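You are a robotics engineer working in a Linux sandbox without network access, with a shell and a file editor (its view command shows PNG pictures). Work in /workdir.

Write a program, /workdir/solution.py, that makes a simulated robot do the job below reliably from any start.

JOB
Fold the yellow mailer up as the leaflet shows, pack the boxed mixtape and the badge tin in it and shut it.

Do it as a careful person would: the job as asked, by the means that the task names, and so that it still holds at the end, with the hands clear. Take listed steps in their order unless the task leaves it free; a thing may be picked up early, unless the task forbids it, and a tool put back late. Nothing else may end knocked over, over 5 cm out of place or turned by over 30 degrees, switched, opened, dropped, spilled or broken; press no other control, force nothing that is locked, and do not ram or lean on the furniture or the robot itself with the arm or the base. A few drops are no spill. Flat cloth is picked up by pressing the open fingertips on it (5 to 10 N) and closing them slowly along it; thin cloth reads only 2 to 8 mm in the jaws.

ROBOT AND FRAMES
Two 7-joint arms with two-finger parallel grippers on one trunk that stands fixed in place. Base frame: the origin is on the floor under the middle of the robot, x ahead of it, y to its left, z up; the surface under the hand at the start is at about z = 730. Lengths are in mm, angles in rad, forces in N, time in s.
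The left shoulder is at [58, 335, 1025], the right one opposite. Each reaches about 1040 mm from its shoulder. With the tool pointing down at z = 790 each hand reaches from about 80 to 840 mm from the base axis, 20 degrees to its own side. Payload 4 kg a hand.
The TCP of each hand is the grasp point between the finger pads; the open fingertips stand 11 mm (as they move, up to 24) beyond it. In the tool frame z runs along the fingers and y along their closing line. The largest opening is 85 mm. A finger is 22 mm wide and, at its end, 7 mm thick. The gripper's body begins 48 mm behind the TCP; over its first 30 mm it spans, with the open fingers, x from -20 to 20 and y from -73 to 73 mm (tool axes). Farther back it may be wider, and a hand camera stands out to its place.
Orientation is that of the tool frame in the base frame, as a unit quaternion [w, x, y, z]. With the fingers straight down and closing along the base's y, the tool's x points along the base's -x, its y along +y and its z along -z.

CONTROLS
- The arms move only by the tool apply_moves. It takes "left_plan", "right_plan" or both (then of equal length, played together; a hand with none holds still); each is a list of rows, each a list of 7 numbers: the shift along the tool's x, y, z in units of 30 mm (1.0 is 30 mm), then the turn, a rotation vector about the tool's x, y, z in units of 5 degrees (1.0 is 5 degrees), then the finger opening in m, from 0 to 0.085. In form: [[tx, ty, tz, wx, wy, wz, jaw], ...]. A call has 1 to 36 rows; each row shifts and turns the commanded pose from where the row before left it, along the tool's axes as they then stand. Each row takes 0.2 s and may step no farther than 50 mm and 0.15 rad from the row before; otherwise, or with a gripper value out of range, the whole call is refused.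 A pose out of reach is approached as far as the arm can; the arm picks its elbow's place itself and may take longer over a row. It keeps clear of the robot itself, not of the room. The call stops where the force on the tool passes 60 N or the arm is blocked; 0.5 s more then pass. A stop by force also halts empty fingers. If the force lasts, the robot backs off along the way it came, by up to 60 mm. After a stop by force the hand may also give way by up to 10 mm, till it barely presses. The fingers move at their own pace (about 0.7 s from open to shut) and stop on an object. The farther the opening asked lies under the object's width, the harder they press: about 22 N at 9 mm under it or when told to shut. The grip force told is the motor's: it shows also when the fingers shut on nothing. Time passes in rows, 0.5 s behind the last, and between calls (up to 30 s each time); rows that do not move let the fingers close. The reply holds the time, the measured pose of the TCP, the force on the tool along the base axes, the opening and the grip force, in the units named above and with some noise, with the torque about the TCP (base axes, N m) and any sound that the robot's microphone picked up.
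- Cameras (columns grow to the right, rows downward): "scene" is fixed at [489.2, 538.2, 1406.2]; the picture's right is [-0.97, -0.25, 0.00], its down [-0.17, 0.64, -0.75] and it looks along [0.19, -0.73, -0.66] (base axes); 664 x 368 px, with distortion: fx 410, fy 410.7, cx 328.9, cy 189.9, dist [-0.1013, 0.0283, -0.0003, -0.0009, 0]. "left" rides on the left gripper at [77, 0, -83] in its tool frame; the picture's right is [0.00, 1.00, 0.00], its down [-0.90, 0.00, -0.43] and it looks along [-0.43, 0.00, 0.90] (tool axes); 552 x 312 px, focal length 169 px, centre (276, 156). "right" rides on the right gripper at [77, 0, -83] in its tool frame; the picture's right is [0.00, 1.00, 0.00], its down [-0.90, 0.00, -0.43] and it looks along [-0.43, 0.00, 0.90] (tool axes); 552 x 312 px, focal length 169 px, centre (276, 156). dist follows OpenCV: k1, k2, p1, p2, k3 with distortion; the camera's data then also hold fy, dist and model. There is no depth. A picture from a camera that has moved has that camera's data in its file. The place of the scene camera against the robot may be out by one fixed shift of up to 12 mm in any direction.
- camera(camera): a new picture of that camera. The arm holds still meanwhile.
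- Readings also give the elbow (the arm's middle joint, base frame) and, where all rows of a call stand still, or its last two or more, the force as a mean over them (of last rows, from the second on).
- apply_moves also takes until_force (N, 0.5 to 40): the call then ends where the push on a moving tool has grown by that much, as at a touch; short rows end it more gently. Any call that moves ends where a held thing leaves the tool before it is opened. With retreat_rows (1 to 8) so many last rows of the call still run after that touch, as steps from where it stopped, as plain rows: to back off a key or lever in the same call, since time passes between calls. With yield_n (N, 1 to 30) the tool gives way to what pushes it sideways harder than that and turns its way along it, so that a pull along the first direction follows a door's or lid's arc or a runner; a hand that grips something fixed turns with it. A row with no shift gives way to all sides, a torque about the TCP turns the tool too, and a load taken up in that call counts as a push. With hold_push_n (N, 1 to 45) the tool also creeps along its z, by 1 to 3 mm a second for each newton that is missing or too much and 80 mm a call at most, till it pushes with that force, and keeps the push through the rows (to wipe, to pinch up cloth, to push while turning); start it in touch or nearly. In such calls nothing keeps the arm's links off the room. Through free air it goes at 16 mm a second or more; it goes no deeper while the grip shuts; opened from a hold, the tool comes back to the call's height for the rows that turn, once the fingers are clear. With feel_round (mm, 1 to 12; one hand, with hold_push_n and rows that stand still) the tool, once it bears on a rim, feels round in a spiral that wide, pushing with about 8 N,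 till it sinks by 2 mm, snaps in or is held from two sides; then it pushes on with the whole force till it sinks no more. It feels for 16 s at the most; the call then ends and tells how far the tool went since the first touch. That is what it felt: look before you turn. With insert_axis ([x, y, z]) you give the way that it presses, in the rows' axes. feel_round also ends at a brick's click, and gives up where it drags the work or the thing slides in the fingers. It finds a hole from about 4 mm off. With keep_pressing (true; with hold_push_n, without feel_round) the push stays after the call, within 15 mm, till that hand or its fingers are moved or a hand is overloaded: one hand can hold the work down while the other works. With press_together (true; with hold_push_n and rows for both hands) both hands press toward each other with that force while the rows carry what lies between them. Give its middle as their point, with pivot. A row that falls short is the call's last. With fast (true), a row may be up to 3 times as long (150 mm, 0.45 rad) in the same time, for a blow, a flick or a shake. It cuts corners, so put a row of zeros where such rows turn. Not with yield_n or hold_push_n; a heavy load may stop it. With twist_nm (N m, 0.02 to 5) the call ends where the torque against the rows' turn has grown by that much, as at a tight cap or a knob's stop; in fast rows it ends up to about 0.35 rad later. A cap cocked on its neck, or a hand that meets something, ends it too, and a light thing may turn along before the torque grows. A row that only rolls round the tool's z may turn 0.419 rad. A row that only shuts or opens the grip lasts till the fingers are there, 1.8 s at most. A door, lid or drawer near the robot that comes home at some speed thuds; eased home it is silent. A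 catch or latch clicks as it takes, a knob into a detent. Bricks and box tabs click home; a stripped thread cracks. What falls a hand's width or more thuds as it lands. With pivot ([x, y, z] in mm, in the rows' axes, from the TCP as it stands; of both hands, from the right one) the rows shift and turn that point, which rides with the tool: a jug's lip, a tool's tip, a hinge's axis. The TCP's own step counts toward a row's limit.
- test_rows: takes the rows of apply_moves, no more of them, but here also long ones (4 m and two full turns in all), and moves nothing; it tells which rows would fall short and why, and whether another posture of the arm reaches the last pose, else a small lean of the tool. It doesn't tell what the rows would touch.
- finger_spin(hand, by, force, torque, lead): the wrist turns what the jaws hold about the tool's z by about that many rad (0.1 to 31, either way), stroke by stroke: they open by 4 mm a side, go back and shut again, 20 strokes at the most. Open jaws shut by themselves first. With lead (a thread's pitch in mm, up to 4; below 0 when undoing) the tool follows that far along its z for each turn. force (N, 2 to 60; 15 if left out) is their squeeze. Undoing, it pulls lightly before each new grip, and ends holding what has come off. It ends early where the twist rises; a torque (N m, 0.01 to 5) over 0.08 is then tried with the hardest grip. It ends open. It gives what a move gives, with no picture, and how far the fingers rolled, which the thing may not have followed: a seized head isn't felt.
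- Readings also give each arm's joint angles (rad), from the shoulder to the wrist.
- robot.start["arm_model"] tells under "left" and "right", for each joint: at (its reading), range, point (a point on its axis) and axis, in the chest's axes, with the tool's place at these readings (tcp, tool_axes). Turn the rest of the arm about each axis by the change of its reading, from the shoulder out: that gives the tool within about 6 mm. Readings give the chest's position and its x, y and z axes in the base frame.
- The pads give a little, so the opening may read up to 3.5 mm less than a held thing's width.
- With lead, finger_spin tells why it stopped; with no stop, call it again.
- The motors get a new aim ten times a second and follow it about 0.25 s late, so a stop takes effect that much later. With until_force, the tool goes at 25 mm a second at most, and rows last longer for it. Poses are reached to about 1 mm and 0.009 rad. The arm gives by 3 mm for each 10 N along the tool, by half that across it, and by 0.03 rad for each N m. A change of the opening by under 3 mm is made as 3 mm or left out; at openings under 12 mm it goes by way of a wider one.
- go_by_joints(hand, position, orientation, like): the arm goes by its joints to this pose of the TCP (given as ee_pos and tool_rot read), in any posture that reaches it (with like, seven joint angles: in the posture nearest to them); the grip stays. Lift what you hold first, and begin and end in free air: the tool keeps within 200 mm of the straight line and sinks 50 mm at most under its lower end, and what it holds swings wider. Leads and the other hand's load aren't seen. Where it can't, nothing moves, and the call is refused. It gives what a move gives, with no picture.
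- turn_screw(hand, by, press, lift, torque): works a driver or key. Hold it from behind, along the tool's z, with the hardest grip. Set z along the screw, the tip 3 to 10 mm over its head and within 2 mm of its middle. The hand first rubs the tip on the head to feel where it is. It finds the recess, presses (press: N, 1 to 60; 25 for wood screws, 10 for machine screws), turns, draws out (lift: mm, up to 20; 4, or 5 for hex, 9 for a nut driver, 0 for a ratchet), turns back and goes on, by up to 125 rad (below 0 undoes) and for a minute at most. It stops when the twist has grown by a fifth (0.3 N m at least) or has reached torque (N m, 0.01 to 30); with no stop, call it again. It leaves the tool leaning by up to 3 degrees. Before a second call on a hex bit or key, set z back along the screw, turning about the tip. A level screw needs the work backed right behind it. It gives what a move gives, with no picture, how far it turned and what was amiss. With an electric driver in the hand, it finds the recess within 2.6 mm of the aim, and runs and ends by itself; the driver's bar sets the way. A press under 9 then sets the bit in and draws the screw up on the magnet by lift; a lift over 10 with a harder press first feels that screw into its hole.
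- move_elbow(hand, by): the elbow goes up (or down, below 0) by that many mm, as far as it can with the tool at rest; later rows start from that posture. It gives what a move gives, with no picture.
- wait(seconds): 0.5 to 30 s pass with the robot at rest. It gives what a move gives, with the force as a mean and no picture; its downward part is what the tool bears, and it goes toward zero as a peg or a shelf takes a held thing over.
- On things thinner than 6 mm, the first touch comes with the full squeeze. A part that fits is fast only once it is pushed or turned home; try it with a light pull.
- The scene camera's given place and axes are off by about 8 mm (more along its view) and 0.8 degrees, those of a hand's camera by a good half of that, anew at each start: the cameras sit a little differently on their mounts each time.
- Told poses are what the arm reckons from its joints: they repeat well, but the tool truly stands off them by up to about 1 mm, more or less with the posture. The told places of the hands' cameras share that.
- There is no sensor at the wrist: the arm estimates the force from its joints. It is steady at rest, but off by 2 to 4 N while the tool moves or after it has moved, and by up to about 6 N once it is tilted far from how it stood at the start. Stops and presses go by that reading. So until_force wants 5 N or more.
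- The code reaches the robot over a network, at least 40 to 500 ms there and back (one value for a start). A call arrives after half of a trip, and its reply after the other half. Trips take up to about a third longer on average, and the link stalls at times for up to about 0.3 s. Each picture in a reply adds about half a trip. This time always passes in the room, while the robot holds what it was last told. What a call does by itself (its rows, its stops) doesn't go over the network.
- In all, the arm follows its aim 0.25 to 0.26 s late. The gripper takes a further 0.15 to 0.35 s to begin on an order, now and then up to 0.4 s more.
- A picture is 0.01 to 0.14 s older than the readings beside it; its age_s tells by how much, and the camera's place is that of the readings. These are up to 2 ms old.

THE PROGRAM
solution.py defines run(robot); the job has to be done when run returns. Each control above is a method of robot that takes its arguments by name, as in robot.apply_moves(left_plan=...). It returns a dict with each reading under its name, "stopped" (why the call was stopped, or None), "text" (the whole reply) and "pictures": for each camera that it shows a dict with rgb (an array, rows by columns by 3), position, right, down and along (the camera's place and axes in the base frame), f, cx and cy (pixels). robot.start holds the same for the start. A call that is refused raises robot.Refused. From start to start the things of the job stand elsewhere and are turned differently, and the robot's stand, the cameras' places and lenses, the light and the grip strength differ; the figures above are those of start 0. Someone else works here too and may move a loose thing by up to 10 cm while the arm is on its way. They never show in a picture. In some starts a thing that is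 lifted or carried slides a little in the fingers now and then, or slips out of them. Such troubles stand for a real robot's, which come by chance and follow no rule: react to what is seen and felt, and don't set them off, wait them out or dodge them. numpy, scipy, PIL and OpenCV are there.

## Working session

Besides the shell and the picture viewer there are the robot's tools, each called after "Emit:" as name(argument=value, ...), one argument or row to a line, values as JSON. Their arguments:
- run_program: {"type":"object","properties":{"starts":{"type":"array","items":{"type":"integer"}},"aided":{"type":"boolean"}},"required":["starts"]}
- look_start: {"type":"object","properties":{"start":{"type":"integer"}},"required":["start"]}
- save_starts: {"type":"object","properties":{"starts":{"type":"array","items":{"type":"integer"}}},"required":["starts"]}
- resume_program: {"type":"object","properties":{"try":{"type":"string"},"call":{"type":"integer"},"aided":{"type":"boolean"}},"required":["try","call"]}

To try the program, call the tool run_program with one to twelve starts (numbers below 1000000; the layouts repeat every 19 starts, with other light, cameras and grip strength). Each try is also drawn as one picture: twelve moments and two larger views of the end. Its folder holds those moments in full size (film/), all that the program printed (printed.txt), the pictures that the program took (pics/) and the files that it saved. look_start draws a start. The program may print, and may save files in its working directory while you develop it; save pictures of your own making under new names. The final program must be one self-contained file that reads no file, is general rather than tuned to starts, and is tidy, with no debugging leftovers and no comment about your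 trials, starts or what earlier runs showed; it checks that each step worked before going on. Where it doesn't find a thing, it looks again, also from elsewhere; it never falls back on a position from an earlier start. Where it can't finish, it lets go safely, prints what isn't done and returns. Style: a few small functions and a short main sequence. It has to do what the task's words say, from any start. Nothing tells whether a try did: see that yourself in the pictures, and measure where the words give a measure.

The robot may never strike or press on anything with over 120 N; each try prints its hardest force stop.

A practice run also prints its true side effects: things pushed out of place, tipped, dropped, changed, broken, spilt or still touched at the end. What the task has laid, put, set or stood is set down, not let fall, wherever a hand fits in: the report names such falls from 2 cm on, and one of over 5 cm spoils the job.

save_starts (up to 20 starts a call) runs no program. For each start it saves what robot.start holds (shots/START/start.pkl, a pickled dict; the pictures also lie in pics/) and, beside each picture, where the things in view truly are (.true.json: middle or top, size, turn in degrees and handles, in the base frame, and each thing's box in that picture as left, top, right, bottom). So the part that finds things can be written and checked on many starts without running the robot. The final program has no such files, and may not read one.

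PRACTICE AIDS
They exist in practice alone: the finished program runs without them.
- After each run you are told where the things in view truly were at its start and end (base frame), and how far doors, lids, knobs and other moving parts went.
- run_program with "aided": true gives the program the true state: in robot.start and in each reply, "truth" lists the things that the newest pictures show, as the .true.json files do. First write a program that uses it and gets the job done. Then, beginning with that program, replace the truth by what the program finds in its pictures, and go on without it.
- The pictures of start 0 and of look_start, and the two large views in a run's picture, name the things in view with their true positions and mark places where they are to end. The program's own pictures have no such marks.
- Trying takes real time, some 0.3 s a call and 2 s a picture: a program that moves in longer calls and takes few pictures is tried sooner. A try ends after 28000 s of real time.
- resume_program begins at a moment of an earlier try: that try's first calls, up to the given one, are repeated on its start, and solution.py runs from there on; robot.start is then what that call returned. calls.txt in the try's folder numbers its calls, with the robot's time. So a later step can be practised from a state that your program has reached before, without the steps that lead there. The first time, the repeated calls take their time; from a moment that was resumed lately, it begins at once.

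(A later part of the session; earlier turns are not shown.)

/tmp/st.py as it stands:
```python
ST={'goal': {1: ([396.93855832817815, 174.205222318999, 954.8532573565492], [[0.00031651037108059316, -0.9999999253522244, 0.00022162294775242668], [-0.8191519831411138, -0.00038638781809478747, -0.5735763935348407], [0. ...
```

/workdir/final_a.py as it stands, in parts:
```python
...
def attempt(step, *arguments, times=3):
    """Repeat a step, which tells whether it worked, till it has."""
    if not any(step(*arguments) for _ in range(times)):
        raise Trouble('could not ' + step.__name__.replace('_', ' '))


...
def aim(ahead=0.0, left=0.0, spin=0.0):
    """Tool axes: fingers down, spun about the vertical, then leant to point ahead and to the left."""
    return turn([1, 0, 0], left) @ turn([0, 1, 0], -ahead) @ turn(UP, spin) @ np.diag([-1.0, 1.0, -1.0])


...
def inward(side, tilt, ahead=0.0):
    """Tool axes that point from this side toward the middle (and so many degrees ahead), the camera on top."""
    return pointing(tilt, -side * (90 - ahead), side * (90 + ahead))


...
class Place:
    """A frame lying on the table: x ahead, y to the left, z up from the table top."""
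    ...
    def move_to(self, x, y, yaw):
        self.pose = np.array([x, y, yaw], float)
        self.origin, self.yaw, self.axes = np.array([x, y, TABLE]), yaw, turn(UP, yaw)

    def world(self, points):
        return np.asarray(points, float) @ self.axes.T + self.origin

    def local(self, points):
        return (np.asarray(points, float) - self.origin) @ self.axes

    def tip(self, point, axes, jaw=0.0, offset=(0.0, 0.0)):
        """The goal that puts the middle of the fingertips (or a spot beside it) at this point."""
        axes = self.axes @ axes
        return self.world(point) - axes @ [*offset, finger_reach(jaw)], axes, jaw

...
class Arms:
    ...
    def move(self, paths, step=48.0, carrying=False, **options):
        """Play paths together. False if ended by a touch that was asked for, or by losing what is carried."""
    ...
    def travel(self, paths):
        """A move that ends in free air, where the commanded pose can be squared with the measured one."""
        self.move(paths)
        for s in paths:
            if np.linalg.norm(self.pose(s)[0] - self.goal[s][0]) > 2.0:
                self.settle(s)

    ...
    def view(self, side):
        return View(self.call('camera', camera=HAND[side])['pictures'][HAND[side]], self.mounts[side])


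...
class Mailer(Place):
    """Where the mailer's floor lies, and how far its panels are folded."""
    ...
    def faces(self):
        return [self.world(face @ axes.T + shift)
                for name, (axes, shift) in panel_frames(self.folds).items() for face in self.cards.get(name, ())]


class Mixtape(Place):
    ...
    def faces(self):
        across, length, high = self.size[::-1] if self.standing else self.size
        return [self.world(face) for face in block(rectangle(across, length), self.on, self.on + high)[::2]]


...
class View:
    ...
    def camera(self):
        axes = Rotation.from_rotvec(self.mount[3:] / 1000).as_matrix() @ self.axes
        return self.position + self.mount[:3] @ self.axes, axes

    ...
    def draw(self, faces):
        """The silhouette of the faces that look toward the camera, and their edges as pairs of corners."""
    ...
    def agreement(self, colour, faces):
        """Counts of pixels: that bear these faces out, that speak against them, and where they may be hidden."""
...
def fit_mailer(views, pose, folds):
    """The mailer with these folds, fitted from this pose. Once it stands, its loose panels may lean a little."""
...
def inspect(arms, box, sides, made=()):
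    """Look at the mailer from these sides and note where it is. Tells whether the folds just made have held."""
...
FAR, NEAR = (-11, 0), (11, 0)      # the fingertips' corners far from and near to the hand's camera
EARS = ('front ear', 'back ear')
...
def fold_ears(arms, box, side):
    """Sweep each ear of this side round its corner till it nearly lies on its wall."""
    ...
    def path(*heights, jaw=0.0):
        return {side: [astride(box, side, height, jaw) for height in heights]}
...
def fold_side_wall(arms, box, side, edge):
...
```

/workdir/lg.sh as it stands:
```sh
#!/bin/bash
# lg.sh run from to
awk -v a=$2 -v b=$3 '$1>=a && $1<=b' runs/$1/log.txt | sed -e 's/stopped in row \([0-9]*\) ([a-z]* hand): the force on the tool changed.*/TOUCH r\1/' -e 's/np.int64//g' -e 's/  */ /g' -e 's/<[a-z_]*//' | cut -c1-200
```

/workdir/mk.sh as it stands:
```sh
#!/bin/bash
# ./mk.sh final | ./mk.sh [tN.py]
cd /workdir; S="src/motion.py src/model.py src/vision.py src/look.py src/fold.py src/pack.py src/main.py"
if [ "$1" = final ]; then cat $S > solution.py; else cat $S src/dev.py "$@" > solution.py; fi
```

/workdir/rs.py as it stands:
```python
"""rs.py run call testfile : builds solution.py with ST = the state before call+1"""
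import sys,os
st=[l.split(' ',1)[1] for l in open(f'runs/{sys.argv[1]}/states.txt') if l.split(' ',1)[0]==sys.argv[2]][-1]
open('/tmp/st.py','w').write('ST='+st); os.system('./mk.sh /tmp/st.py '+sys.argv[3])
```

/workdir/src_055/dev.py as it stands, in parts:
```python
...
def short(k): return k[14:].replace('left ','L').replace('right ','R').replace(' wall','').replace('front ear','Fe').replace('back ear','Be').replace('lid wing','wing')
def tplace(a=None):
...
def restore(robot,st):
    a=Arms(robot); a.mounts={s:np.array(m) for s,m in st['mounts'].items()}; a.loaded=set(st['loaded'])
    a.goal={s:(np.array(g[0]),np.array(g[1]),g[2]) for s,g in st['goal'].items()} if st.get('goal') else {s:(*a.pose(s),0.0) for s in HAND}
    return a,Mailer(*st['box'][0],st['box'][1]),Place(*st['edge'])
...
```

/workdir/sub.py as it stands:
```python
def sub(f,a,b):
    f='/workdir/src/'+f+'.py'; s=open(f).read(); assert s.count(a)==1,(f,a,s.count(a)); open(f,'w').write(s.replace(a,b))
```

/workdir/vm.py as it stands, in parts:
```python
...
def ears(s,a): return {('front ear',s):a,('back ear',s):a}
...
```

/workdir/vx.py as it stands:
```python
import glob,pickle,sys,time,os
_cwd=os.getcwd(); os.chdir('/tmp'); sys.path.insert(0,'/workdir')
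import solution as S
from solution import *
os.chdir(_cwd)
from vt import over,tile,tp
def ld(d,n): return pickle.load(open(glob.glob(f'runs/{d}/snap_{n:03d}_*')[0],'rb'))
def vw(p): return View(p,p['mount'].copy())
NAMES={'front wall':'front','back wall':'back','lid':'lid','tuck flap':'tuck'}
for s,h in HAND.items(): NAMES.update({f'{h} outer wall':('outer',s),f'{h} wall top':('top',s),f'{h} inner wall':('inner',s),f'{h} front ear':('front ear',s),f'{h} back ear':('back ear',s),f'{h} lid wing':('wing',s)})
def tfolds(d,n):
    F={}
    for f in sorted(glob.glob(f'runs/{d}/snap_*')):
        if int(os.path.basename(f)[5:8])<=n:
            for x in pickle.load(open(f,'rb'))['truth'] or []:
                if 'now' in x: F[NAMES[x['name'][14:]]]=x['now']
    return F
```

```bash
cd /workdir && cat t14.py | head -30; cat > t15.py <<'E'

def run(robot):
    arms,box,edge=restore(robot,ST); side=1
    for end in (-1, 1):
        axes = aim(left=-32 * side, ahead=4 + 8 * end)
        def spot(out, within, height=10):
            return box.tip((end * (54 - within), side * (100 + out), height), axes)
        sweep = [spot(41, 8), spot(28, 22), spot(8, 28), spot(-12, 32), spot(-24, 30), spot(-30, 22)]
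        if end<0:
            arms.move({side: [spot(72, -42, 30), spot(72, -42), spot(42, -42)] + sweep + [sweep[-1]] * 5})
        else:
            arms.move({side: [spot(72, -42, 30), spot(72, -42), spot(42, -42)]})
            for k,g in enumerate(sweep):
                arms.move({side:[g]}); r=robot.camera(camera='scene'); SEEN['now']={x['name']:x for x in r['truth']}; T=SEEN['now']
                print(k,arms.state['left_force'],arms.state['left_ft_torque'],{short(k):round(v['now']) for k,v in sorted(T.items()) if 'now' in v},'yellow mailer' in T and tplace().pose)
                arms.view(1)
        arms.travel({side: [spot(-24, 30), spot(-5, 34), spot(25, 38), spot(72, 30, 20)]})
    inspect(arms, box, [side], {(ear, side): 88 for ear in EARS})
E
python rs.py 058_start220 81 t15.py
```

```text
def run(robot):
    arms,box,edge=restore(robot,ST)
    shut(arms,box)
```

Emit:
resume_program(
  try="runs/058_start220",
  call=81,
  aided=true,
)

```text
start 220: the program ran to its end; ended at 199 s after 24 calls; force stops 0; side effects: tape mailer is still touched; picture: runs/059_start220/film.png
truly, at the start (base frame, mm): yellow mailer middle [602.0, -96.0, 731.0], turned -81.0 degrees; boxed mixtape middle [692.0, 231.0, 764.0], turned -63.0 degrees; yellow mailer inside top [606.0, -95.0, 733.0], turned -81.0 degrees; badge tin middle [694.0, -392.0, 740.0], turned -82.0 degrees; yellow mailer right front ear middle [546.0, -229.0, 731.0], turned to -0.0 degrees (shut 90.0, open 0.0); yellow mailer right inner wall middle [630.0, -277.0, 731.0], turned to 0.0 degrees (shut 90.0, open 0.0); yellow mailer right wall top middle [626.0, -250.0, 731.0], turned to 0.0 degrees (shut 90.0, open 0.0); yellow mailer left inner wall middle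 [573.0, 85.0, 731.0], turned to 0.0 degrees (shut 90.0, open 0.0); yellow mailer right outer wall middle [622.0, -222.0, 731.0], turned to 0.0 degrees (shut 90.0, open 0.0); yellow mailer left wall top middle [577.0, 58.0, 731.0], turned to 0.0 degrees (shut 90.0, open 0.0); yellow mailer left outer wall middle [582.0, 31.0, 731.0], turned to 0.0 degrees (shut 90.0, open 0.0); yellow mailer left front ear middle [508.0, 13.0, 731.0], turned to -0.0 degrees (shut 90.0, open 0.0); yellow mailer left back ear middle [657.0, 37.0, 731.0], turned to 0.0 degrees (shut 90.0, open 0.0); yellow mailer right back ear middle [696.0, -205.0, 731.0], turned to 0.0 degrees (shut 90.0, open 0.0); yellow mailer front wall middle [526.0, -108.0, 731.0], turned to 0.0 degrees (shut 90.0, open 0.0); yellow mailer left lid wing middle [736.0, 36.0, 731.0], turned to 0.0 degrees (shut 90.0, open 0.0)
truly, at the end (base frame, mm): yellow mailer middle [515.0, -2.0, 731.0], turned -91.0 degrees; boxed mixtape middle [667.0, 385.0, 738.0], turned -88.0 degrees; yellow mailer inside top [519.0, -3.0, 733.0], turned -91.0 degrees; badge tin middle [694.0, -392.0, 740.0], turned -82.0 degrees; yellow mailer right inner wall middle [514.0, -99.0, 756.0], turned to 86.9 degrees (shut 90.0, open 0.0); yellow mailer right outer wall middle [514.0, -106.0, 756.0], turned to 89.4 degrees (shut 90.0, open 0.0); yellow mailer right wall top middle [514.0, -103.0, 780.0], turned to 92.3 degrees (shut 90.0, open 0.0); yellow mailer back wall middle [569.0, -3.0, 756.0], turned to 88.3 degrees (shut 90.0, open 0.0); yellow mailer right front ear middle [484.0, -102.0, 755.0], turned to 89.4 degrees (shut 90.0, open 0.0); yellow mailer front wall middle [463.0, -2.0, 756.0], turned to 89.6 degrees (shut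 90.0, open 0.0); yellow mailer lid middle [572.0, -3.0, 831.0], turned to -1.4 degrees (shut 90.0, open 0.0); yellow mailer right lid wing middle [570.0, -113.0, 833.0], turned to 2.0 degrees (shut 90.0, open 0.0); yellow mailer left back ear middle [547.0, 98.0, 755.0], turned to 87.8 degrees (shut 90.0, open 0.0); yellow mailer left front ear middle [487.0, 99.0, 755.0], turned to 87.3 degrees (shut 90.0, open 0.0); yellow mailer tuck flap middle [576.0, -4.0, 903.0], turned to -1.1 degrees (shut 90.0, open 0.0); yellow mailer left outer wall middle [517.0, 126.0, 732.0], turned to 0.1 degrees (shut 90.0, open 0.0)
truly, parts that move: yellow mailer right front ear turns from 90 (shut) to 0 (open) degrees: -0 at the start, -68.4 to 165.7 on the way, 89.4 at the end; yellow mailer right inner wall turns from 90 (shut) to 0 (open) degrees: 0 at the start, 0 to 110.5 on the way, 86.9 at the end; yellow mailer right wall top turns from 90 (shut) to 0 (open) degrees: 0 at the start, -0.1 to 93.8 on the way, 92.3 at the end; yellow mailer left inner wall turns from 90 (shut) to 0 (open) degrees: 0 at the start, 0 to 0 on the way, -0 at the end; yellow mailer right outer wall turns from 90 (shut) to 0 (open) degrees: 0 at the start, 0 to 90.5 on the way, 89.4 at the end; yellow mailer left wall top turns from 90 (shut) to 0 (open) degrees: 0 at the start, 0 to 0 on the way, 0 at the end; yellow mailer left outer wall turns from 90 (shut) to 0 (open) degrees: 0 at the start, 0 to 0.2 on the way, 0.1 at the end; yellow mailer left front ear turns from 90 (shut) to 0 (open) degrees: -0 at the start, -68.4 to 163.4 on the way, 87.3 at the end
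0 [2.1, 0.5, -1.1] [0.05, 0.09, 0.01] {'back': 88, 'front': 90, 'LBe': 26, 'Linner': 0, 'Lwing': -5, 'Louter': 0, 'Lwall top': 0, 'RBe': 89, 'RFe': 89, 'Rinner': 87, 'Router': 89, 'Rwall top': 92} [514.6  -3.   -0.9]
1 [0.3, -0.8, -2.2] [0.08, -0.13, 0.3] {'back': 88, 'front': 90, 'LBe': 56, 'LFe': 87, 'Linner': 0, 'Louter': 0, 'Lwall top': 0, 'RBe': 89, 'RFe': 89, 'Rinner': 87, 'Router': 89, 'Rwall top': 92} [514.8  -3.   -0.7]
2 [-0.8, 1.7, -2.4] [-0.22, -0.1, 0.21] {'back': 88, 'front': 90, 'LBe': 93, 'LFe': 87, 'Linner': 0, 'Louter': 0, 'Lwall top': 0, 'RBe': 89, 'RFe': 89, 'Rinner': 87, 'Router': 89, 'Rwall top': 92} [514.8  -3.   -0.7]
3 [-1.3, 0.3, -0.7] [-0.07, -0.03, 0.21] {'back': 88, 'front': 90, 'LBe': 134, 'LFe': 87, 'Lwing': -5, 'Louter': 0, 'Lwall top': 0, 'RBe': 89, 'RFe': 89, 'Rinner': 87, 'Router': 89, 'Rwall top': 92} [515.2  -3.   -0.7]
4 [-2.0, 0.7, -0.6] [0.01, 0.05, 0.21] {'back': 88, 'front': 90, 'LBe': 152, 'LFe': 87, 'Lwing': -5, 'Louter': 0, 'Lwall top': 0, 'RBe': 89, 'RFe': 89, 'Rinner': 87, 'Router': 89, 'Rwall top': 92} [515.4  -2.6  -0.8]
5 [-2.7, 0.8, 0.2] [-0.13, -0.11, 0.34] {'back': 88, 'front': 90, 'LBe': 168, 'LFe': 87, 'Lwing': -11, 'Louter': 0, 'Lwall top': 0, 'RBe': 89, 'RFe': 89, 'Rinner': 87, 'Router': 89, 'Rwall top': 92} [515.4  -2.6  -0.8]
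```

```bash
cd /workdir && python - <<'E'
from sub import sub
sub('fold',"axes = aim(left=-32 * side, ahead=4 + 8 * end)","axes = aim(left=-32 * side, ahead=8 + 12 * end)")
sub('fold',"def spot(out, within, height=10):","def spot(out, within, height=11):")
E
cat > t16.py <<'E'

def run(robot):
    arms,box,edge=restore(robot,ST)
    box.move_to(*box.pose+BIAS)
    print(fold_ears(arms,box,SIDE)); T=SEEN['now']
    print({short(k):round(v['now']) for k,v in sorted(T.items()) if 'now' in v},tplace().pose)
E
(echo "BIAS=(2.5,0,0);SIDE=1"; cat t16.py) > /tmp/t.py; python rs.py 058_start220 81 /tmp/t.py
```

```text
(no output)
```

Emit:
resume_program(
  try="runs/058_start220",
  call=81,
  aided=true,
)

```text
start 220: the program ran to its end; ended at 191 s after 6 calls; force stops 0; side effects: tape mailer is still touched; picture: runs/060_start220/film.png
truly, at the start (base frame, mm): yellow mailer middle [602.0, -96.0, 731.0], turned -81.0 degrees; boxed mixtape middle [692.0, 231.0, 764.0], turned -63.0 degrees; yellow mailer inside top [606.0, -95.0, 733.0], turned -81.0 degrees; badge tin middle [694.0, -392.0, 740.0], turned -82.0 degrees; yellow mailer right front ear middle [546.0, -229.0, 731.0], turned to -0.0 degrees (shut 90.0, open 0.0); yellow mailer right inner wall middle [630.0, -277.0, 731.0], turned to 0.0 degrees (shut 90.0, open 0.0); yellow mailer right wall top middle [626.0, -250.0, 731.0], turned to 0.0 degrees (shut 90.0, open 0.0); yellow mailer left inner wall middle [573.0, 85.0, 731.0], turned to 0.0 degrees (shut 90.0, open 0.0); yellow mailer right outer wall middle [622.0, -222.0, 731.0], turned to 0.0 degrees (shut 90.0, open 0.0); yellow mailer left wall top middle [577.0, 58.0, 731.0], turned to 0.0 degrees (shut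 90.0, open 0.0); yellow mailer left outer wall middle [582.0, 31.0, 731.0], turned to 0.0 degrees (shut 90.0, open 0.0); yellow mailer left front ear middle [508.0, 13.0, 731.0], turned to -0.0 degrees (shut 90.0, open 0.0); yellow mailer left back ear middle [657.0, 37.0, 731.0], turned to 0.0 degrees (shut 90.0, open 0.0); yellow mailer right back ear middle [696.0, -205.0, 731.0], turned to 0.0 degrees (shut 90.0, open 0.0); yellow mailer front wall middle [526.0, -108.0, 731.0], turned to 0.0 degrees (shut 90.0, open 0.0); yellow mailer left lid wing middle [736.0, 36.0, 731.0], turned to 0.0 degrees (shut 90.0, open 0.0)
truly, at the end (base frame, mm): yellow mailer middle [517.0, -6.0, 731.0], turned -90.0 degrees; boxed mixtape middle [667.0, 385.0, 738.0], turned -88.0 degrees; yellow mailer inside top [521.0, -6.0, 733.0], turned -90.0 degrees; badge tin middle [694.0, -392.0, 740.0], turned -82.0 degrees; yellow mailer right inner wall middle [517.0, -103.0, 756.0], turned to 87.3 degrees (shut 90.0, open 0.0); yellow mailer right outer wall middle [517.0, -110.0, 756.0], turned to 89.4 degrees (shut 90.0, open 0.0); yellow mailer back wall middle [570.0, -7.0, 756.0], turned to 88.5 degrees (shut 90.0, open 0.0); yellow mailer right wall top middle [517.0, -107.0, 780.0], turned to 91.9 degrees (shut 90.0, open 0.0); yellow mailer front wall middle [464.0, -6.0, 756.0], turned to 90.2 degrees (shut 90.0, open 0.0); yellow mailer lid middle [572.0, -7.0, 831.0], turned to 0.1 degrees (shut 90.0, open 0.0); yellow mailer right lid wing middle [571.0, -116.0, 833.0], turned to 2.0 degrees (shut 90.0, open 0.0); yellow mailer left back ear middle [547.0, 93.0, 755.0], turned to 89.8 degrees (shut 90.0, open 0.0); yellow mailer left front ear middle [487.0, 95.0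, 755.0], turned to 84.9 degrees (shut 90.0, open 0.0); yellow mailer tuck flap middle [574.0, -7.0, 903.0], turned to -1.1 degrees (shut 90.0, open 0.0); yellow mailer left outer wall middle [517.0, 122.0, 732.0], turned to 0.1 degrees (shut 90.0, open 0.0); yellow mailer left lid wing middle [574.0, 103.0, 833.0], turned to -7.4 degrees (shut 90.0, open 0.0)
truly, parts that move: yellow mailer right front ear turns from 90 (shut) to 0 (open) degrees: -0 at the start, -0 to 89.4 on the way, 89.4 at the end; yellow mailer right inner wall turns from 90 (shut) to 0 (open) degrees: 0 at the start, 0 to 87.3 on the way, 87.3 at the end; yellow mailer right wall top turns from 90 (shut) to 0 (open) degrees: 0 at the start, 0 to 92.3 on the way, 91.9 at the end; yellow mailer left inner wall turns from 90 (shut) to 0 (open) degrees: 0 at the start, 0 to 0 on the way, -0 at the end; yellow mailer right outer wall turns from 90 (shut) to 0 (open) degrees: 0 at the start, 0 to 89.4 on the way, 89.4 at the end; yellow mailer left wall top turns from 90 (shut) to 0 (open) degrees: 0 at the start, 0 to 0 on the way, 0 at the end; yellow mailer left outer wall turns from 90 (shut) to 0 (open) degrees: 0 at the start, 0 to 0.1 on the way, 0.1 at the end; yellow mailer left front ear turns from 90 (shut) to 0 (open) degrees: -0 at the start, -35.1 to 159.3 on the way, 84.9 at the end
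True
{'back': 88, 'front': 90, 'LBe': 90, 'LFe': 85, 'Louter': 0, 'lid': 0, 'RFe': 89, 'Rinner': 87, 'Rwing': 2, 'Router': 89, 'Rwall top': 92, 'tuck flap': -1} [516.8  -6.4  -0.1]
```

```bash
cd /workdir && python - <<'E'
from sub import sub
sub('fold','''def raise_side(arms, box, side, edge):
    """Come under the side flap where it overhangs, and stand it up against the ears."""
    clear = np.clip(-edge.local(box.world((0, side * 190, 0)))[0] + 30, -6, 0)
''','''def short_of(edge, box, side):
    """By how much a side flap overhangs the table's edge less than it should."""
    return edge.local(box.world((0, side * 190, 0)))[0] - OVERHANGING


def draw_flap_out(arms, box, side, edge):
    """If the tray has turned, hook the side flap from behind and draw it over the table's edge again."""
    def behind(x, z):
        return box.tip((x, side * 182, z), inward(side, 45), 0, FAR)
    short = short_of(edge, box, side)
    if short > 7:
        arms.travel({side: [behind(64, 40), behind(64, 8)]})
        arms.move({side: [behind(64, -1), behind(55 - short, -1)]}, step=8)
        arms.travel({side: [behind(62 - short, 1), behind(62 - short, 40)]})
        inspect(arms, box, [side])
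    return short_of(edge, box, side) <= 7


def raise_side(arms, box, side, edge):
    """Come under the side flap where it overhangs, and stand it up against the ears."""
    attempt(draw_flap_out, arms, box, side, edge)
    clear = min(3 - short_of(edge, box, side), 0)
''')
sub('fold',"EARS = ('front ear', 'back ear')\n","EARS = ('front ear', 'back ear')\nOVERHANGING, STANDING = 27, 70     # from the table's edge to the floor's middle, while folding and afterwards\n")
sub('fold',"Place(*edge.pose + (27, 0, 0))","Place(*edge.pose + (OVERHANGING, 0, 0))")
sub('fold',"Place(*edge.pose + (70, 0, 0))","Place(*edge.pose + (STANDING, 0, 0))")
E
cat > t17.py <<'E'

def run(robot):
    arms,box,edge=restore(robot,ST)
    print(fold_side_wall(arms,box,1,edge)); T=SEEN['now']
    print({short(k):round(v['now']) for k,v in sorted(T.items()) if 'now' in v},tplace().pose)
E
python rs.py 058_start220 87 t17.py
```

```text
(no output)
```

Emit:
resume_program(
  try="runs/058_start220",
  call=87,
  aided=true,
)

```text
start 220: the program crashed; ended at 216 s after 15 calls; force stops 0; side effects: tape mailer is still touched; picture: runs/061_start220/film.png
truly, at the start (base frame, mm): yellow mailer middle [602.0, -96.0, 731.0], turned -81.0 degrees; boxed mixtape middle [692.0, 231.0, 764.0], turned -63.0 degrees; yellow mailer inside top [606.0, -95.0, 733.0], turned -81.0 degrees; badge tin middle [694.0, -392.0, 740.0], turned -82.0 degrees; yellow mailer right front ear middle [546.0, -229.0, 731.0], turned to -0.0 degrees (shut 90.0, open 0.0); yellow mailer right inner wall middle [630.0, -277.0, 731.0], turned to 0.0 degrees (shut 90.0, open 0.0); yellow mailer right wall top middle [626.0, -250.0, 731.0], turned to 0.0 degrees (shut 90.0, open 0.0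); yellow mailer left inner wall middle [573.0, 85.0, 731.0], turned to 0.0 degrees (shut 90.0, open 0.0); yellow mailer right outer wall middle [622.0, -222.0, 731.0], turned to 0.0 degrees (shut 90.0, open 0.0); yellow mailer left wall top middle [577.0, 58.0, 731.0], turned to 0.0 degrees (shut 90.0, open 0.0); yellow mailer left outer wall middle [582.0, 31.0, 731.0], turned to 0.0 degrees (shut 90.0, open 0.0); yellow mailer left front ear middle [508.0, 13.0, 731.0], turned to -0.0 degrees (shut 90.0, open 0.0); yellow mailer left back ear middle [657.0, 37.0, 731.0], turned to 0.0 degrees (shut 90.0, open 0.0); yellow mailer right back ear middle [696.0, -205.0, 731.0], turned to 0.0 degrees (shut 90.0, open 0.0); yellow mailer front wall middle [526.0, -108.0, 731.0], turned to 0.0 degrees (shut 90.0, open 0.0); yellow mailer left lid wing middle [736.0, 36.0, 731.0], turned to 0.0 degrees (shut 90.0, open 0.0)
truly, at the end (base frame, mm): yellow mailer middle [516.0, -1.0, 731.0], turned -91.0 degrees; boxed mixtape middle [667.0, 385.0, 738.0], turned -88.0 degrees; yellow mailer inside top [520.0, -1.0, 733.0], turned -91.0 degrees; badge tin middle [694.0, -392.0, 740.0], turned -82.0 degrees; yellow mailer right inner wall middle [515.0, -98.0, 756.0], turned to 87.1 degrees (shut 90.0, open 0.0); yellow mailer right outer wall middle [515.0, -105.0, 756.0], turned to 89.4 degrees (shut 90.0, open 0.0); yellow mailer right wall top middle [515.0, -102.0, 780.0], turned to 92.1 degrees (shut 90.0, open 0.0); yellow mailer back wall middle [568.0, -2.0, 756.0], turned to 90.6 degrees (shut 90.0, open 0.0); yellow mailer right front ear middle [484.0, -101.0, 755.0], turned to 89.4 degrees (shut 90.0, open 0.0); yellow mailer front wall middle [463.0, -1.0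, 756.0], turned to 88.3 degrees (shut 90.0, open 0.0); yellow mailer lid middle [566.0, -2.0, 831.0], turned to 1.2 degrees (shut 90.0, open 0.0); yellow mailer right lid wing middle [564.0, -112.0, 833.0], turned to 2.0 degrees (shut 90.0, open 0.0); yellow mailer left back ear middle [547.0, 104.0, 754.0], turned to 75.8 degrees (shut 90.0, open 0.0); yellow mailer left front ear middle [485.0, 107.0, 755.0], turned to 68.4 degrees (shut 90.0, open 0.0); yellow mailer tuck flap middle [564.0, -2.0, 903.0], turned to -1.1 degrees (shut 90.0, open 0.0); yellow mailer left outer wall middle [517.0, 127.0, 732.0], turned to 1.0 degrees (shut 90.0, open 0.0)
truly, parts that move: yellow mailer right front ear turns from 90 (shut) to 0 (open) degrees: -0 at the start, -0 to 89.4 on the way, 89.4 at the end; yellow mailer right inner wall turns from 90 (shut) to 0 (open) degrees: 0 at the start, 0 to 87.1 on the way, 87.1 at the end; yellow mailer right wall top turns from 90 (shut) to 0 (open) degrees: 0 at the start, 0 to 92.3 on the way, 92.1 at the end; yellow mailer left inner wall turns from 90 (shut) to 0 (open) degrees: 0 at the start, 0 to 0.2 on the way, 0.2 at the end; yellow mailer right outer wall turns from 90 (shut) to 0 (open) degrees: 0 at the start, 0 to 89.4 on the way, 89.4 at the end; yellow mailer left wall top turns from 90 (shut) to 0 (open) degrees: 0 at the start, -0.2 to 0 on the way, -0.2 at the end; yellow mailer left outer wall turns from 90 (shut) to 0 (open) degrees: 0 at the start, 0 to 1.4 on the way, 1 at the end; yellow mailer left front ear turns from 90 (shut) to 0 (open) degrees: -0 at the start, -35.1 to 162.6 on the way, 68.4 at the end
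Traceback (most recent call last):
  File "solution.py", line 1198, in run
    print(fold_side_wall(arms,box,1,edge)); T=SEEN['now']
          ~~~~~~~~~~~~~~^^^^^^^^^^^^^^^^^
  File "solution.py", line 801, in fold_side_wall
    raise_side(arms, box, side, edge)
    ~~~~~~~~~~^^^^^^^^^^^^^^^^^^^^^^^
  File "solution.py", line 747, in raise_side
    attempt(draw_flap_out, arms, box, side, edge)
    ~~~~~~~^^^^^^^^^^^^^^^^^^^^^^^^^^^^^^^^^^^^^^
  File "solution.py", line 19, in attempt
    raise Trouble('could not ' + step.__name__.replace('_', ' '))
<run_path>.Trouble: could not draw flap out
```

```bash
cd /workdir && ./lg.sh 061_start220 0 30
```

```text
1 194s draw_flap_out l z17 w0.0 F[ 0 -2 0] r z5 w0.0 F[ 2 -4 29] 
2 196s draw_flap_out l z10 w0.0 F[1 0 2] r z4 w0.0 F[-4 -3 30] 
3 198s draw_flap_out l z48 w0.0 F[ 0 -1 -1] r z4 w0.0 F[-3 -3 30] 
4 200s inspect l z206 w0.0 F[ 0 -1 -2] r z4 w0.0 F[-3 -3 29] 
5 BOX inspect [518.5 -2.9 -1.7] moved [-7.3 3.4 4.2] m0.944 err [ 2.3 -0.5 -0.5] {'back': 91, 'front': 88, 'LBe': 76, 'LFe': 68, 'RFe': 89, 'Rinner': 87, 'Router': 89, 'Rwall top': 92}
6 203s draw_flap_out l z17 w0.0 F[-1 -2 -1] r z4 w0.0 F[-3 -2 29] 
7 204s draw_flap_out l z8 w0.0 F[ 3 -3 -2] r z4 w0.0 F[-3 -2 29] 
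8 205s draw_flap_out l z48 w0.0 F[ 0 -2 0] r z5 w0.0 F[-3 -2 29] 
9 207s inspect l z205 w0.0 F[ 1 0 -1] r z5 w0.0 F[-3 -2 29] 
10 BOX inspect [518.6 -2.7 -1.5] moved [0. 0.2 0.2] m0.947 err [ 2.4 -0.7 -0.4] 
11 210s draw_flap_out l z16 w0.0 F[ 0 -1 -1] r z5 w0.0 F[-3 -2 29] 
12 212s draw_flap_out l z8 w0.0 F[ 5 -2 -2] r z5 w0.0 F[-3 -2 28] 
13 214s draw_flap_out l z48 w0.0 F[ 1 0 -1] r z5 w0.0 F[-4 -2 30] 
14 216s inspect l z205 w0.0 F[ 0 -1 -2] r z4 w0.0 F[-4 -2 30] 
15 BOX inspect [518.7 -2. -1.2] moved [0.1 0.7 0.3] m0.944 err [ 2.9 -0.6 -0.6] 
```

```bash
cd /workdir && python - <<'E'
from sub import sub
sub('fold','''        arms.move({side: [behind(64, -1), behind(55 - short, -1)]}, step=8)
        arms.travel({side: [behind(62 - short, 1), behind(62 - short, 40)]})''','''        arms.move({side: [behind(64, -1)] + [behind(46 - short, -1)] * 2}, step=8)      # the tray springs back a little
        arms.travel({side: [behind(62 - short, 1), behind(62 - short, 40)]})''')
E
python rs.py 058_start220 87 t17.py
```

```text
(no output)
```

Emit:
resume_program(
  try="runs/058_start220",
  call=87,
  aided=true,
)

```text
start 220: the program ran to its end; ended at 261 s after 32 calls; force stops 0; side effects: tape mailer is still touched; picture: runs/062_start220/film.png
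truly, at the start (base frame, mm): yellow mailer middle [602.0, -96.0, 731.0], turned -81.0 degrees; boxed mixtape middle [692.0, 231.0, 764.0], turned -63.0 degrees; yellow mailer inside top [606.0, -95.0, 733.0], turned -81.0 degrees; badge tin middle [694.0, -392.0, 740.0], turned -82.0 degrees; yellow mailer right front ear middle [546.0, -229.0, 731.0], turned to -0.0 degrees (shut 90.0, open 0.0); yellow mailer right inner wall middle [630.0, -277.0, 731.0], turned to 0.0 degrees (shut 90.0, open 0.0); yellow mailer right wall top middle [626.0, -250.0, 731.0], turned to 0.0 degrees (shut 90.0, open 0.0); yellow mailer left inner wall middle [573.0, 85.0, 731.0], turned to 0.0 degrees (shut 90.0, open 0.0); yellow mailer right outer wall middle [622.0, -222.0, 731.0], turned to 0.0 degrees (shut 90.0, open 0.0); yellow mailer left wall top middle [577.0, 58.0, 731.0], turned to 0.0 degrees (shut 90.0, open 0.0); yellow mailer left outer wall middle [582.0, 31.0, 731.0], turned to 0.0 degrees (shut 90.0, open 0.0); yellow mailer left front ear middle [508.0, 13.0, 731.0], turned to -0.0 degrees (shut 90.0, open 0.0); yellow mailer left back ear middle [657.0, 37.0, 731.0], turned to 0.0 degrees (shut 90.0, open 0.0); yellow mailer right back ear middle [696.0, -205.0, 731.0], turned to 0.0 degrees (shut 90.0, open 0.0); yellow mailer front wall middle [526.0, -108.0, 731.0], turned to 0.0 degrees (shut 90.0, open 0.0); yellow mailer left lid wing middle [736.0, 36.0, 731.0], turned to 0.0 degrees (shut 90.0, open 0.0)
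truly, at the end (base frame, mm): yellow mailer middle [516.0, 0.0, 731.0], turned -89.0 degrees; boxed mixtape middle [667.0, 385.0, 738.0], turned -88.0 degrees; yellow mailer inside top [520.0, 0.0, 733.0], turned -89.0 degrees; badge tin middle [694.0, -392.0, 740.0], turned -82.0 degrees; yellow mailer right inner wall middle [517.0, -96.0, 756.0], turned to 87.8 degrees (shut 90.0, open 0.0); yellow mailer right outer wall middle [517.0, -104.0, 756.0], turned to 89.4 degrees (shut 90.0, open 0.0); yellow mailer right wall top middle [517.0, -100.0, 780.0], turned to 91.4 degrees (shut 90.0, open 0.0); yellow mailer back wall middle [568.0, 0.0, 756.0], turned to 91.4 degrees (shut 90.0, open 0.0); yellow mailer right front ear middle [486.0, -100.0, 755.0], turned to 89.4 degrees (shut 90.0, open 0.0); yellow mailer front wall middle [463.0, -1.0, 756.0], turned to 88.7 degrees (shut 90.0, open 0.0); yellow mailer lid middle [565.0, 0.0, 831.0], turned to 0.9 degrees (shut 90.0, open 0.0); yellow mailer right lid wing middle [565.0, -109.0, 833.0], turned to 1.9 degrees (shut 90.0, open 0.0); yellow mailer left back ear middle [545.0, 106.0, 754.0], turned to 75.9 degrees (shut 90.0, open 0.0); yellow mailer left front ear middle [483.0, 108.0, 755.0], turned to 68.3 degrees (shut 90.0, open 0.0); yellow mailer tuck flap middle [562.0, 0.0, 903.0], turned to -1.0 degrees (shut 90.0, open 0.0); yellow mailer left outer wall middle [514.0, 128.0, 734.0], turned to 4.9 degrees (shut 90.0, open 0.0)
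truly, parts that move: yellow mailer right front ear turns from 90 (shut) to 0 (open) degrees: -0 at the start, -0 to 89.4 on the way, 89.4 at the end; yellow mailer right inner wall turns from 90 (shut) to 0 (open) degrees: 0 at the start, 0 to 87.8 on the way, 87.8 at the end; yellow mailer right wall top turns from 90 (shut) to 0 (open) degrees: 0 at the start, 0 to 92.1 on the way, 91.4 at the end; yellow mailer left inner wall turns from 90 (shut) to 0 (open) degrees: 0 at the start, -0.6 to 0.2 on the way, -0.6 at the end; yellow mailer right outer wall turns from 90 (shut) to 0 (open) degrees: 0 at the start, 0 to 89.4 on the way, 89.4 at the end; yellow mailer left wall top turns from 90 (shut) to 0 (open) degrees: 0 at the start, -0.2 to 32.9 on the way, 32.8 at the end; yellow mailer left outer wall turns from 90 (shut) to 0 (open) degrees: 0 at the start, 0 to 6.1 on the way, 4.9 at the end; yellow mailer left front ear turns from 90 (shut) to 0 (open) degrees: -0 at the start, -0 to 84.2 on the way, 68.3 at the end
False
{'back': 91, 'front': 89, 'LBe': 76, 'LFe': 68, 'Louter': 5, 'lid': 1, 'RFe': 89, 'Rinner': 88, 'Rwing': 2, 'Router': 89, 'Rwall top': 91, 'tuck flap': -1} [515.8   0.    0.7]
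```

```bash
cd /workdir && ./lg.sh 062_start220 0 40
```

```text
1 194s draw_flap_out l z17 w0.0 F[ 0 -2 0] r z5 w0.0 F[ 2 -4 29] 
2 197s draw_flap_out l z10 w0.0 F[ 3 -2 2] r z5 w0.0 F[-3 -3 29] 
3 198s draw_flap_out l z48 w0.0 F[ 2 -1 -1] r z5 w0.0 F[-3 -3 29] 
4 201s inspect l z206 w0.0 F[ 0 1 -2] r z5 w0.0 F[-3 -2 29] 
5 BOX inspect [519.9 -3.6 -2.5] moved [-5.9 2.7 3.4] m0.942 err [ 2.5 -1. -0.6] {'back': 91, 'front': 88, 'LBe': 76, 'LFe': 68, 'RFe': 89, 'Rinner': 87, 'Router': 89, 'Rwall top': 92}
6 204s draw_flap_out l z17 w0.0 F[ 0 -1 0] r z5 w0.0 F[-3 -2 29] 
7 206s draw_flap_out l z9 w0.0 F[ 7 -1 0] r z4 w0.0 F[-6 -1 31] 
8 207s draw_flap_out l z49 w0.0 F[ 0 0 -2] r z4 w0.0 F[-6 0 31] 
9 210s inspect l z205 w0.0 F[ 0 1 -1] r z4 w0.0 F[-6 0 31] 
10 BOX inspect [515.8 -1.9 0.4] moved [-4.1 1.7 2.9] m0.945 err [ 2.4 -0.7 -0.5] 
11 212s raise_side l z-18 w0.0 F[-1 -1 1] r z4 w0.0 F[-5 0 31] 
12 215s raise_side l z81 w0.0 F[-1 -2 0] r z4 w0.0 F[-5 0 31] 
13 222s roll_wall l z20 w29.2 F[0 4 8] r z4 w0.0 F[-4 0 30] 
14 223s roll_wall l z21 w27.5 F[0 4 2] r z4 w0.0 F[-4 0 30] 
15 224s roll_wall l z28 w3.2 F[-4 4 8] r z4 w0.0 F[-4 0 30] 
16 226s latch_wall l z28 w21.9 F[ 0 0 -1] r z4 w0.0 F[-4 0 30] 
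17 227s latch_wall l z30 w21.9 F[-1 0 -2] r z4 w0.0 F[-4 0 30] 
18 231s latch_wall l z9 w5.9 F[ 1 0 -1] r z4 w0.0 F[-4 0 30] 
19 234s latch_wall l z65 w24.0 F[ 0 1 -1] r z4 w0.0 F[-4 1 30] 
20 235s latch_wall l z64 w20.8 F[ 0 0 -1] r z4 w0.0 F[-4 1 30] 
21 237s latch_wall l z33 w21.3 F[-1 2 6] r z5 w0.0 F[-4 1 30] 
22 240s latch_wall l z29 w13.2 F[-10 0 36] r z5 w0.0 F[-2 1 29] 
23 244s latch_wall l z65 w24.3 F[-1 1 -2] r z5 w0.0 F[-3 2 30] 
24 245s latch_wall l z65 w21.3 F[-1 1 -2] r z5 w0.0 F[-3 2 30] 
25 247s latch_wall l z33 w21.6 F[0 2 5] r z5 w0.0 F[-3 2 30] 
26 250s latch_wall l z30 w8.1 F[-10 1 35] r z5 w0.0 F[-1 2 28] 
27 254s latch_wall l z65 w24.3 F[ 0 -2 -2] r z5 w0.0 F[-2 2 29] 
28 256s latch_wall l z37 w0.0 F[ 0 -1 1] r z5 w0.0 F[-2 2 29] 
29 256s latch_wall l z63 w0.0 F[ 0 0 -2] r z5 w0.0 F[-2 2 29] 
30 257s fold_side_wall l z82 w0.0 F[ 1 0 -2] r z5 w0.0 F[-2 2 29] 
31 260s inspect l z206 w0.0 F[ 0 -1 0] r z5 w0.0 F[-2 2 28] 
32 BOX inspect [518.5 -1.4 0.4] moved [2.8 0.5 0. ] m0.931 err [ 2.7 -1.4 -0.3] {('outer', 1): (0), ('top', 1): (-37), ('inner', 1): (57)} {'Louter': 5}
```

```bash
cd /workdir && ./mk.sh && cat > ve2.py <<'E'
from vx import *
from multiprocessing import Pool
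def one(f):
    d=f.split('/')[1]; n=int(os.path.basename(f)[5:8]); p=ld(d,n); v=vw(p); s=p['side']
    st=eval([l.split(' ',1)[1] for l in open(f'runs/{d}/states.txt') if int(l.split(' ',1)[0])==n-1][-1])
    F=dict(st['box'][1]); F.update({(e,s):88 for e in EARS}); T=tfolds(d,n)
    m=fit_mailer([v],st['box'][0],F)
    def support(name,a):
        return v.agreement('yellow',Mailer(*m.pose,{**m.folds,name:a}).faces())@(0,-1,-0.5)
    return '%s %d '%(d,s)+' | '.join('%s true %.0f fit %.0f  sup %s'%(e[0],T.get((e,s),-99),m.folds[e,s],[int(support((e,s),a)-support((e,s),88)) for a in (58,68,78,98)]) for e in EARS)
fs=sorted(sum([glob.glob(f'runs/{a}*/snap_*fold_ears*') for a in sys.argv[1:]],[]))
with Pool(4) as P:
    for l in P.map(one,fs): print(l)
E
nproc; python ve2.py 055 058 060
```

```text
2
055_start102 -1 f true 89 fit 88  sup [0, 0, 0, 0] | b true 86 fit 88  sup [-25, -1, 3, 0]
055_start102 1 f true 90 fit 88  sup [0, 0, 0, 0] | b true 87 fit 88  sup [-24, -3, 0, 0]
055_start105 -1 f true 89 fit 88  sup [0, 0, 0, 0] | b true 87 fit 88  sup [-40, -3, 2, 0]
055_start105 1 f true 89 fit 88  sup [0, 0, 0, 0] | b true 88 fit 88  sup [-20, 0, 0, 0]
055_start107 -1 f true 89 fit 88  sup [0, 0, 0, 0] | b true 87 fit 88  sup [-30, -3, 0, 0]
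055_start107 1 f true 89 fit 88  sup [0, 0, 0, 0] | b true 87 fit 88  sup [-22, 0, 0, 0]
055_start108 -1 f true 88 fit 88  sup [0, 0, 0, 0] | b true 87 fit 88  sup [-33, -1, 0, 0]
055_start108 1 f true 88 fit 88  sup [0, 0, 0, 0] | b true 87 fit 88  sup [-15, 0, 0, 0]
055_start109 -1 f true 88 fit 88  sup [0, 0, 0, 0] | b true 88 fit 88  sup [-28, -1, 0, 0]
055_start109 1 f true 91 fit 88  sup [0, 0, 0, 0] | b true 87 fit 88  sup [-15, 0, 0, 0]
055_start110 -1 f true 88 fit 88  sup [0, 0, 0, 0] | b true 87 fit 88  sup [-30, -2, 4, 0]
055_start110 1 f true 88 fit 88  sup [0, 0, 0, 0] | b true 87 fit 88  sup [-23, -1, 0, 0]
055_start111 -1 f true 88 fit 88  sup [0, 0, 0, 0] | b true 86 fit 88  sup [-30, -2, 3, 0]
055_start111 1 f true 92 fit 88  sup [0, 0, 0, 0] | b true 86 fit 88  sup [-18, 1, -1, 0]
055_start112 -1 f true 89 fit 88  sup [0, 0, 0, 0] | b true 87 fit 88  sup [-23, 1, 0, 0]
055_start112 1 f true 91 fit 88  sup [0, 0, 0, 0] | b true 87 fit 88  sup [-20, -1, 0, 0]
058_start220 -1 f true 88 fit 88  sup [0, 0, 0, 0] | b true 86 fit 88  sup [-28, 0, 0, 0]
058_start220 1 f true 68 fit 88  sup [0, 0, 0, 0] | b true 76 fit 88  sup [-22, -4, 3, 0]
058_start222 -1 f true 89 fit 88  sup [0, 0, 0, 0] | b true 85 fit 88  sup [-30, -1, 0, 0]
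058_start222 1 f true 90 fit 88  sup [0, 0, 0, 0] | b true 87 fit 88  sup [-19, 0, 0, 0]
060_start220 1 f true 85 fit 88  sup [0, 0, 0, 0] | b true 90 fit 88  sup [-15, 1, -2, 0]
```

```bash
cd /workdir && cat > /tmp/v.py <<'E'
import sys; sys.path.insert(0,'/workdir')
from vx import *
ims=[]
for d,n in (('058_start220',87),('058_start220',59),('060_start220',6),('058_start220',81)):
    p=ld(d,n); im=np.array(p['rgb'])[:,:,::-1]; v=vw(p)
    m,_=v.draw(Mailer(515,0,0,{'back':90,'front':90}).faces()); ys,xs=np.nonzero(m)
    ims.append(cv2.resize(im[30:250,max(xs.min()-20,0):][:,:200],None,fx=1.9,fy=1.9,interpolation=cv2.INTER_CUBIC))
cv2.imwrite('mont.png',np.hstack(ims))
E
python /tmp/v.py
```

```text
(no output)
```

View /workdir/mont.png

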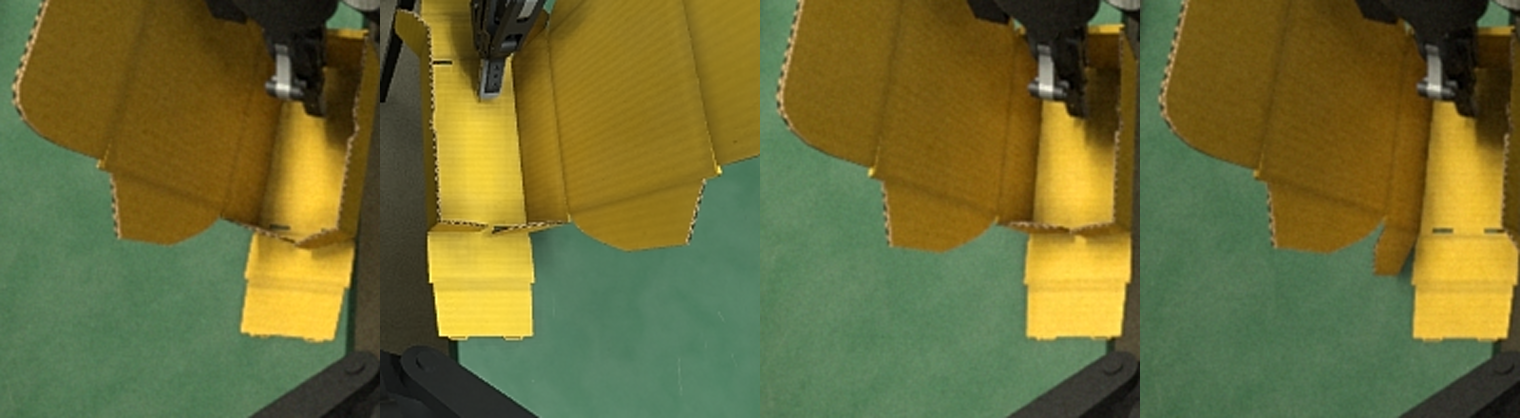

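```bash
cd /workdir && python - <<'E'
from sub import sub
sub('fold','''    """Sweep each ear of this side round its corner till it nearly lies on its wall."""
''','''    """Sweep each ear of this side round its corner till it nearly lies on its wall. The tray must not move by it."""
    before = box.pose
''')
sub('fold',"sweep + [sweep[-1]] * 5})","sweep + [sweep[-1]] * 16})")
sub('fold',"    return inspect(arms, box, [side], {(ear, side): 88 for ear in EARS})","    return inspect(arms, box, [side], {(ear, side): 88 for ear in EARS}) and box.lies_at(before, (3, 3, 1.5))")
sub('model','''    def tip(self, point''','''    def tip(self, point''') if 0 else None
sub('motion','''    def world(self, points):''','''    def lies_at(self, pose, within):
        return np.all(np.abs(self.pose - pose) < within)

    def world(self, points):''')
sub('fold',"    if seen and np.abs(seen.pose - box.pose).max() < 6:","    if seen and seen.lies_at(box.pose, 6):")
sub('fold','''    return lies_at(box, goal)


def lies_at(box, goal):
    return np.all(np.abs(box.pose - goal.pose) < (3.5, 15, 2.5))
''','''    return ready(box, goal)


def ready(box, goal):
    return box.lies_at(goal.pose, (3.5, 15, 2.5))
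''')
sub('fold',"    if not lies_at(box, goal):","    if not ready(box, goal):")
sub('fold',"    return np.all(np.abs(box.pose - goal.pose) < (14, 35, 10))","    return box.lies_at(goal.pose, (14, 35, 10))")
E
(echo "BIAS=(2.5,0,0);SIDE=1"; cat t16.py) > /tmp/t.py; python rs.py 058_start220 81 /tmp/t.py
```

```text
(no output)
```

Emit:
resume_program(
  try="runs/058_start220",
  call=81,
  aided=true,
)

```text
start 220: the program ran to its end; ended at 196 s after 6 calls; force stops 0; side effects: tape mailer is still touched; picture: runs/063_start220/film.png
truly, at the start (base frame, mm): yellow mailer middle [602.0, -96.0, 731.0], turned -81.0 degrees; boxed mixtape middle [692.0, 231.0, 764.0], turned -63.0 degrees; yellow mailer inside top [606.0, -95.0, 733.0], turned -81.0 degrees; badge tin middle [694.0, -392.0, 740.0], turned -82.0 degrees; yellow mailer right front ear middle [546.0, -229.0, 731.0], turned to -0.0 degrees (shut 90.0, open 0.0); yellow mailer right inner wall middle [630.0, -277.0, 731.0], turned to 0.0 degrees (shut 90.0, open 0.0); yellow mailer right wall top middle [626.0, -250.0, 731.0], turned to 0.0 degrees (shut 90.0, open 0.0); yellow mailer left inner wall middle [573.0, 85.0, 731.0], turned to 0.0 degrees (shut 90.0, open 0.0); yellow mailer right outer wall middle [622.0, -222.0, 731.0], turned to 0.0 degrees (shut 90.0, open 0.0); yellow mailer left wall top middle [577.0, 58.0, 731.0], turned to 0.0 degrees (shut 90.0, open 0.0); yellow mailer left outer wall middle [582.0, 31.0, 731.0], turned to 0.0 degrees (shut 90.0, open 0.0); yellow mailer left front ear middle [508.0, 13.0, 731.0], turned to -0.0 degrees (shut 90.0, open 0.0); yellow mailer left back ear middle [657.0, 37.0, 731.0], turned to 0.0 degrees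 (shut 90.0, open 0.0); yellow mailer right back ear middle [696.0, -205.0, 731.0], turned to 0.0 degrees (shut 90.0, open 0.0); yellow mailer front wall middle [526.0, -108.0, 731.0], turned to 0.0 degrees (shut 90.0, open 0.0); yellow mailer left lid wing middle [736.0, 36.0, 731.0], turned to 0.0 degrees (shut 90.0, open 0.0)
truly, at the end (base frame, mm): yellow mailer middle [517.0, -5.0, 731.0], turned -90.0 degrees; boxed mixtape middle [667.0, 385.0, 738.0], turned -88.0 degrees; yellow mailer inside top [521.0, -5.0, 733.0], turned -90.0 degrees; badge tin middle [694.0, -392.0, 740.0], turned -82.0 degrees; yellow mailer right inner wall middle [516.0, -101.0, 756.0], turned to 87.1 degrees (shut 90.0, open 0.0); yellow mailer right outer wall middle [516.0, -108.0, 756.0], turned to 89.4 degrees (shut 90.0, open 0.0); yellow mailer right wall top middle [516.0, -105.0, 780.0], turned to 92.0 degrees (shut 90.0, open 0.0); yellow mailer back wall middle [570.0, -5.0, 756.0], turned to 88.7 degrees (shut 90.0, open 0.0); yellow mailer front wall middle [464.0, -5.0, 756.0], turned to 90.2 degrees (shut 90.0, open 0.0); yellow mailer lid middle [571.0, -5.0, 831.0], turned to 0.3 degrees (shut 90.0, open 0.0); yellow mailer right lid wing middle [570.0, -115.0, 833.0], turned to 2.0 degrees (shut 90.0, open 0.0); yellow mailer left back ear middle [548.0, 92.0, 755.0], turned to 96.0 degrees (shut 90.0, open 0.0); yellow mailer left front ear middle [488.0, 95.0, 755.0], turned to 90.5 degrees (shut 90.0, open 0.0); yellow mailer tuck flap middle [573.0, -5.0, 903.0], turned to -1.1 degrees (shut 90.0, open 0.0); yellow mailer left outer wall middle [518.0, 123.0, 732.0], turned to 0.1 degrees (shut 90.0, open 0.0); yellow mailer left lid wing middle [574.0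, 104.0, 833.0], turned to -5.8 degrees (shut 90.0, open 0.0)
truly, parts that move: yellow mailer right front ear turns from 90 (shut) to 0 (open) degrees: -0 at the start, -0 to 89.4 on the way, 89.4 at the end; yellow mailer right inner wall turns from 90 (shut) to 0 (open) degrees: 0 at the start, 0 to 87.1 on the way, 87.1 at the end; yellow mailer right wall top turns from 90 (shut) to 0 (open) degrees: 0 at the start, 0 to 92.3 on the way, 92 at the end; yellow mailer left inner wall turns from 90 (shut) to 0 (open) degrees: 0 at the start, 0 to 0 on the way, -0 at the end; yellow mailer right outer wall turns from 90 (shut) to 0 (open) degrees: 0 at the start, 0 to 89.4 on the way, 89.4 at the end; yellow mailer left wall top turns from 90 (shut) to 0 (open) degrees: 0 at the start, 0 to 0 on the way, 0 at the end; yellow mailer left outer wall turns from 90 (shut) to 0 (open) degrees: 0 at the start, 0 to 0.1 on the way, 0.1 at the end; yellow mailer left front ear turns from 90 (shut) to 0 (open) degrees: -0 at the start, -35.1 to 159.7 on the way, 90.5 at the end
True
{'back': 89, 'front': 90, 'LBe': 96, 'LFe': 90, 'Louter': 0, 'lid': 0, 'RFe': 89, 'Rinner': 87, 'Rwing': 2, 'Router': 89, 'Rwall top': 92, 'tuck flap': -1} [516.6  -5.   -0.2]
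```

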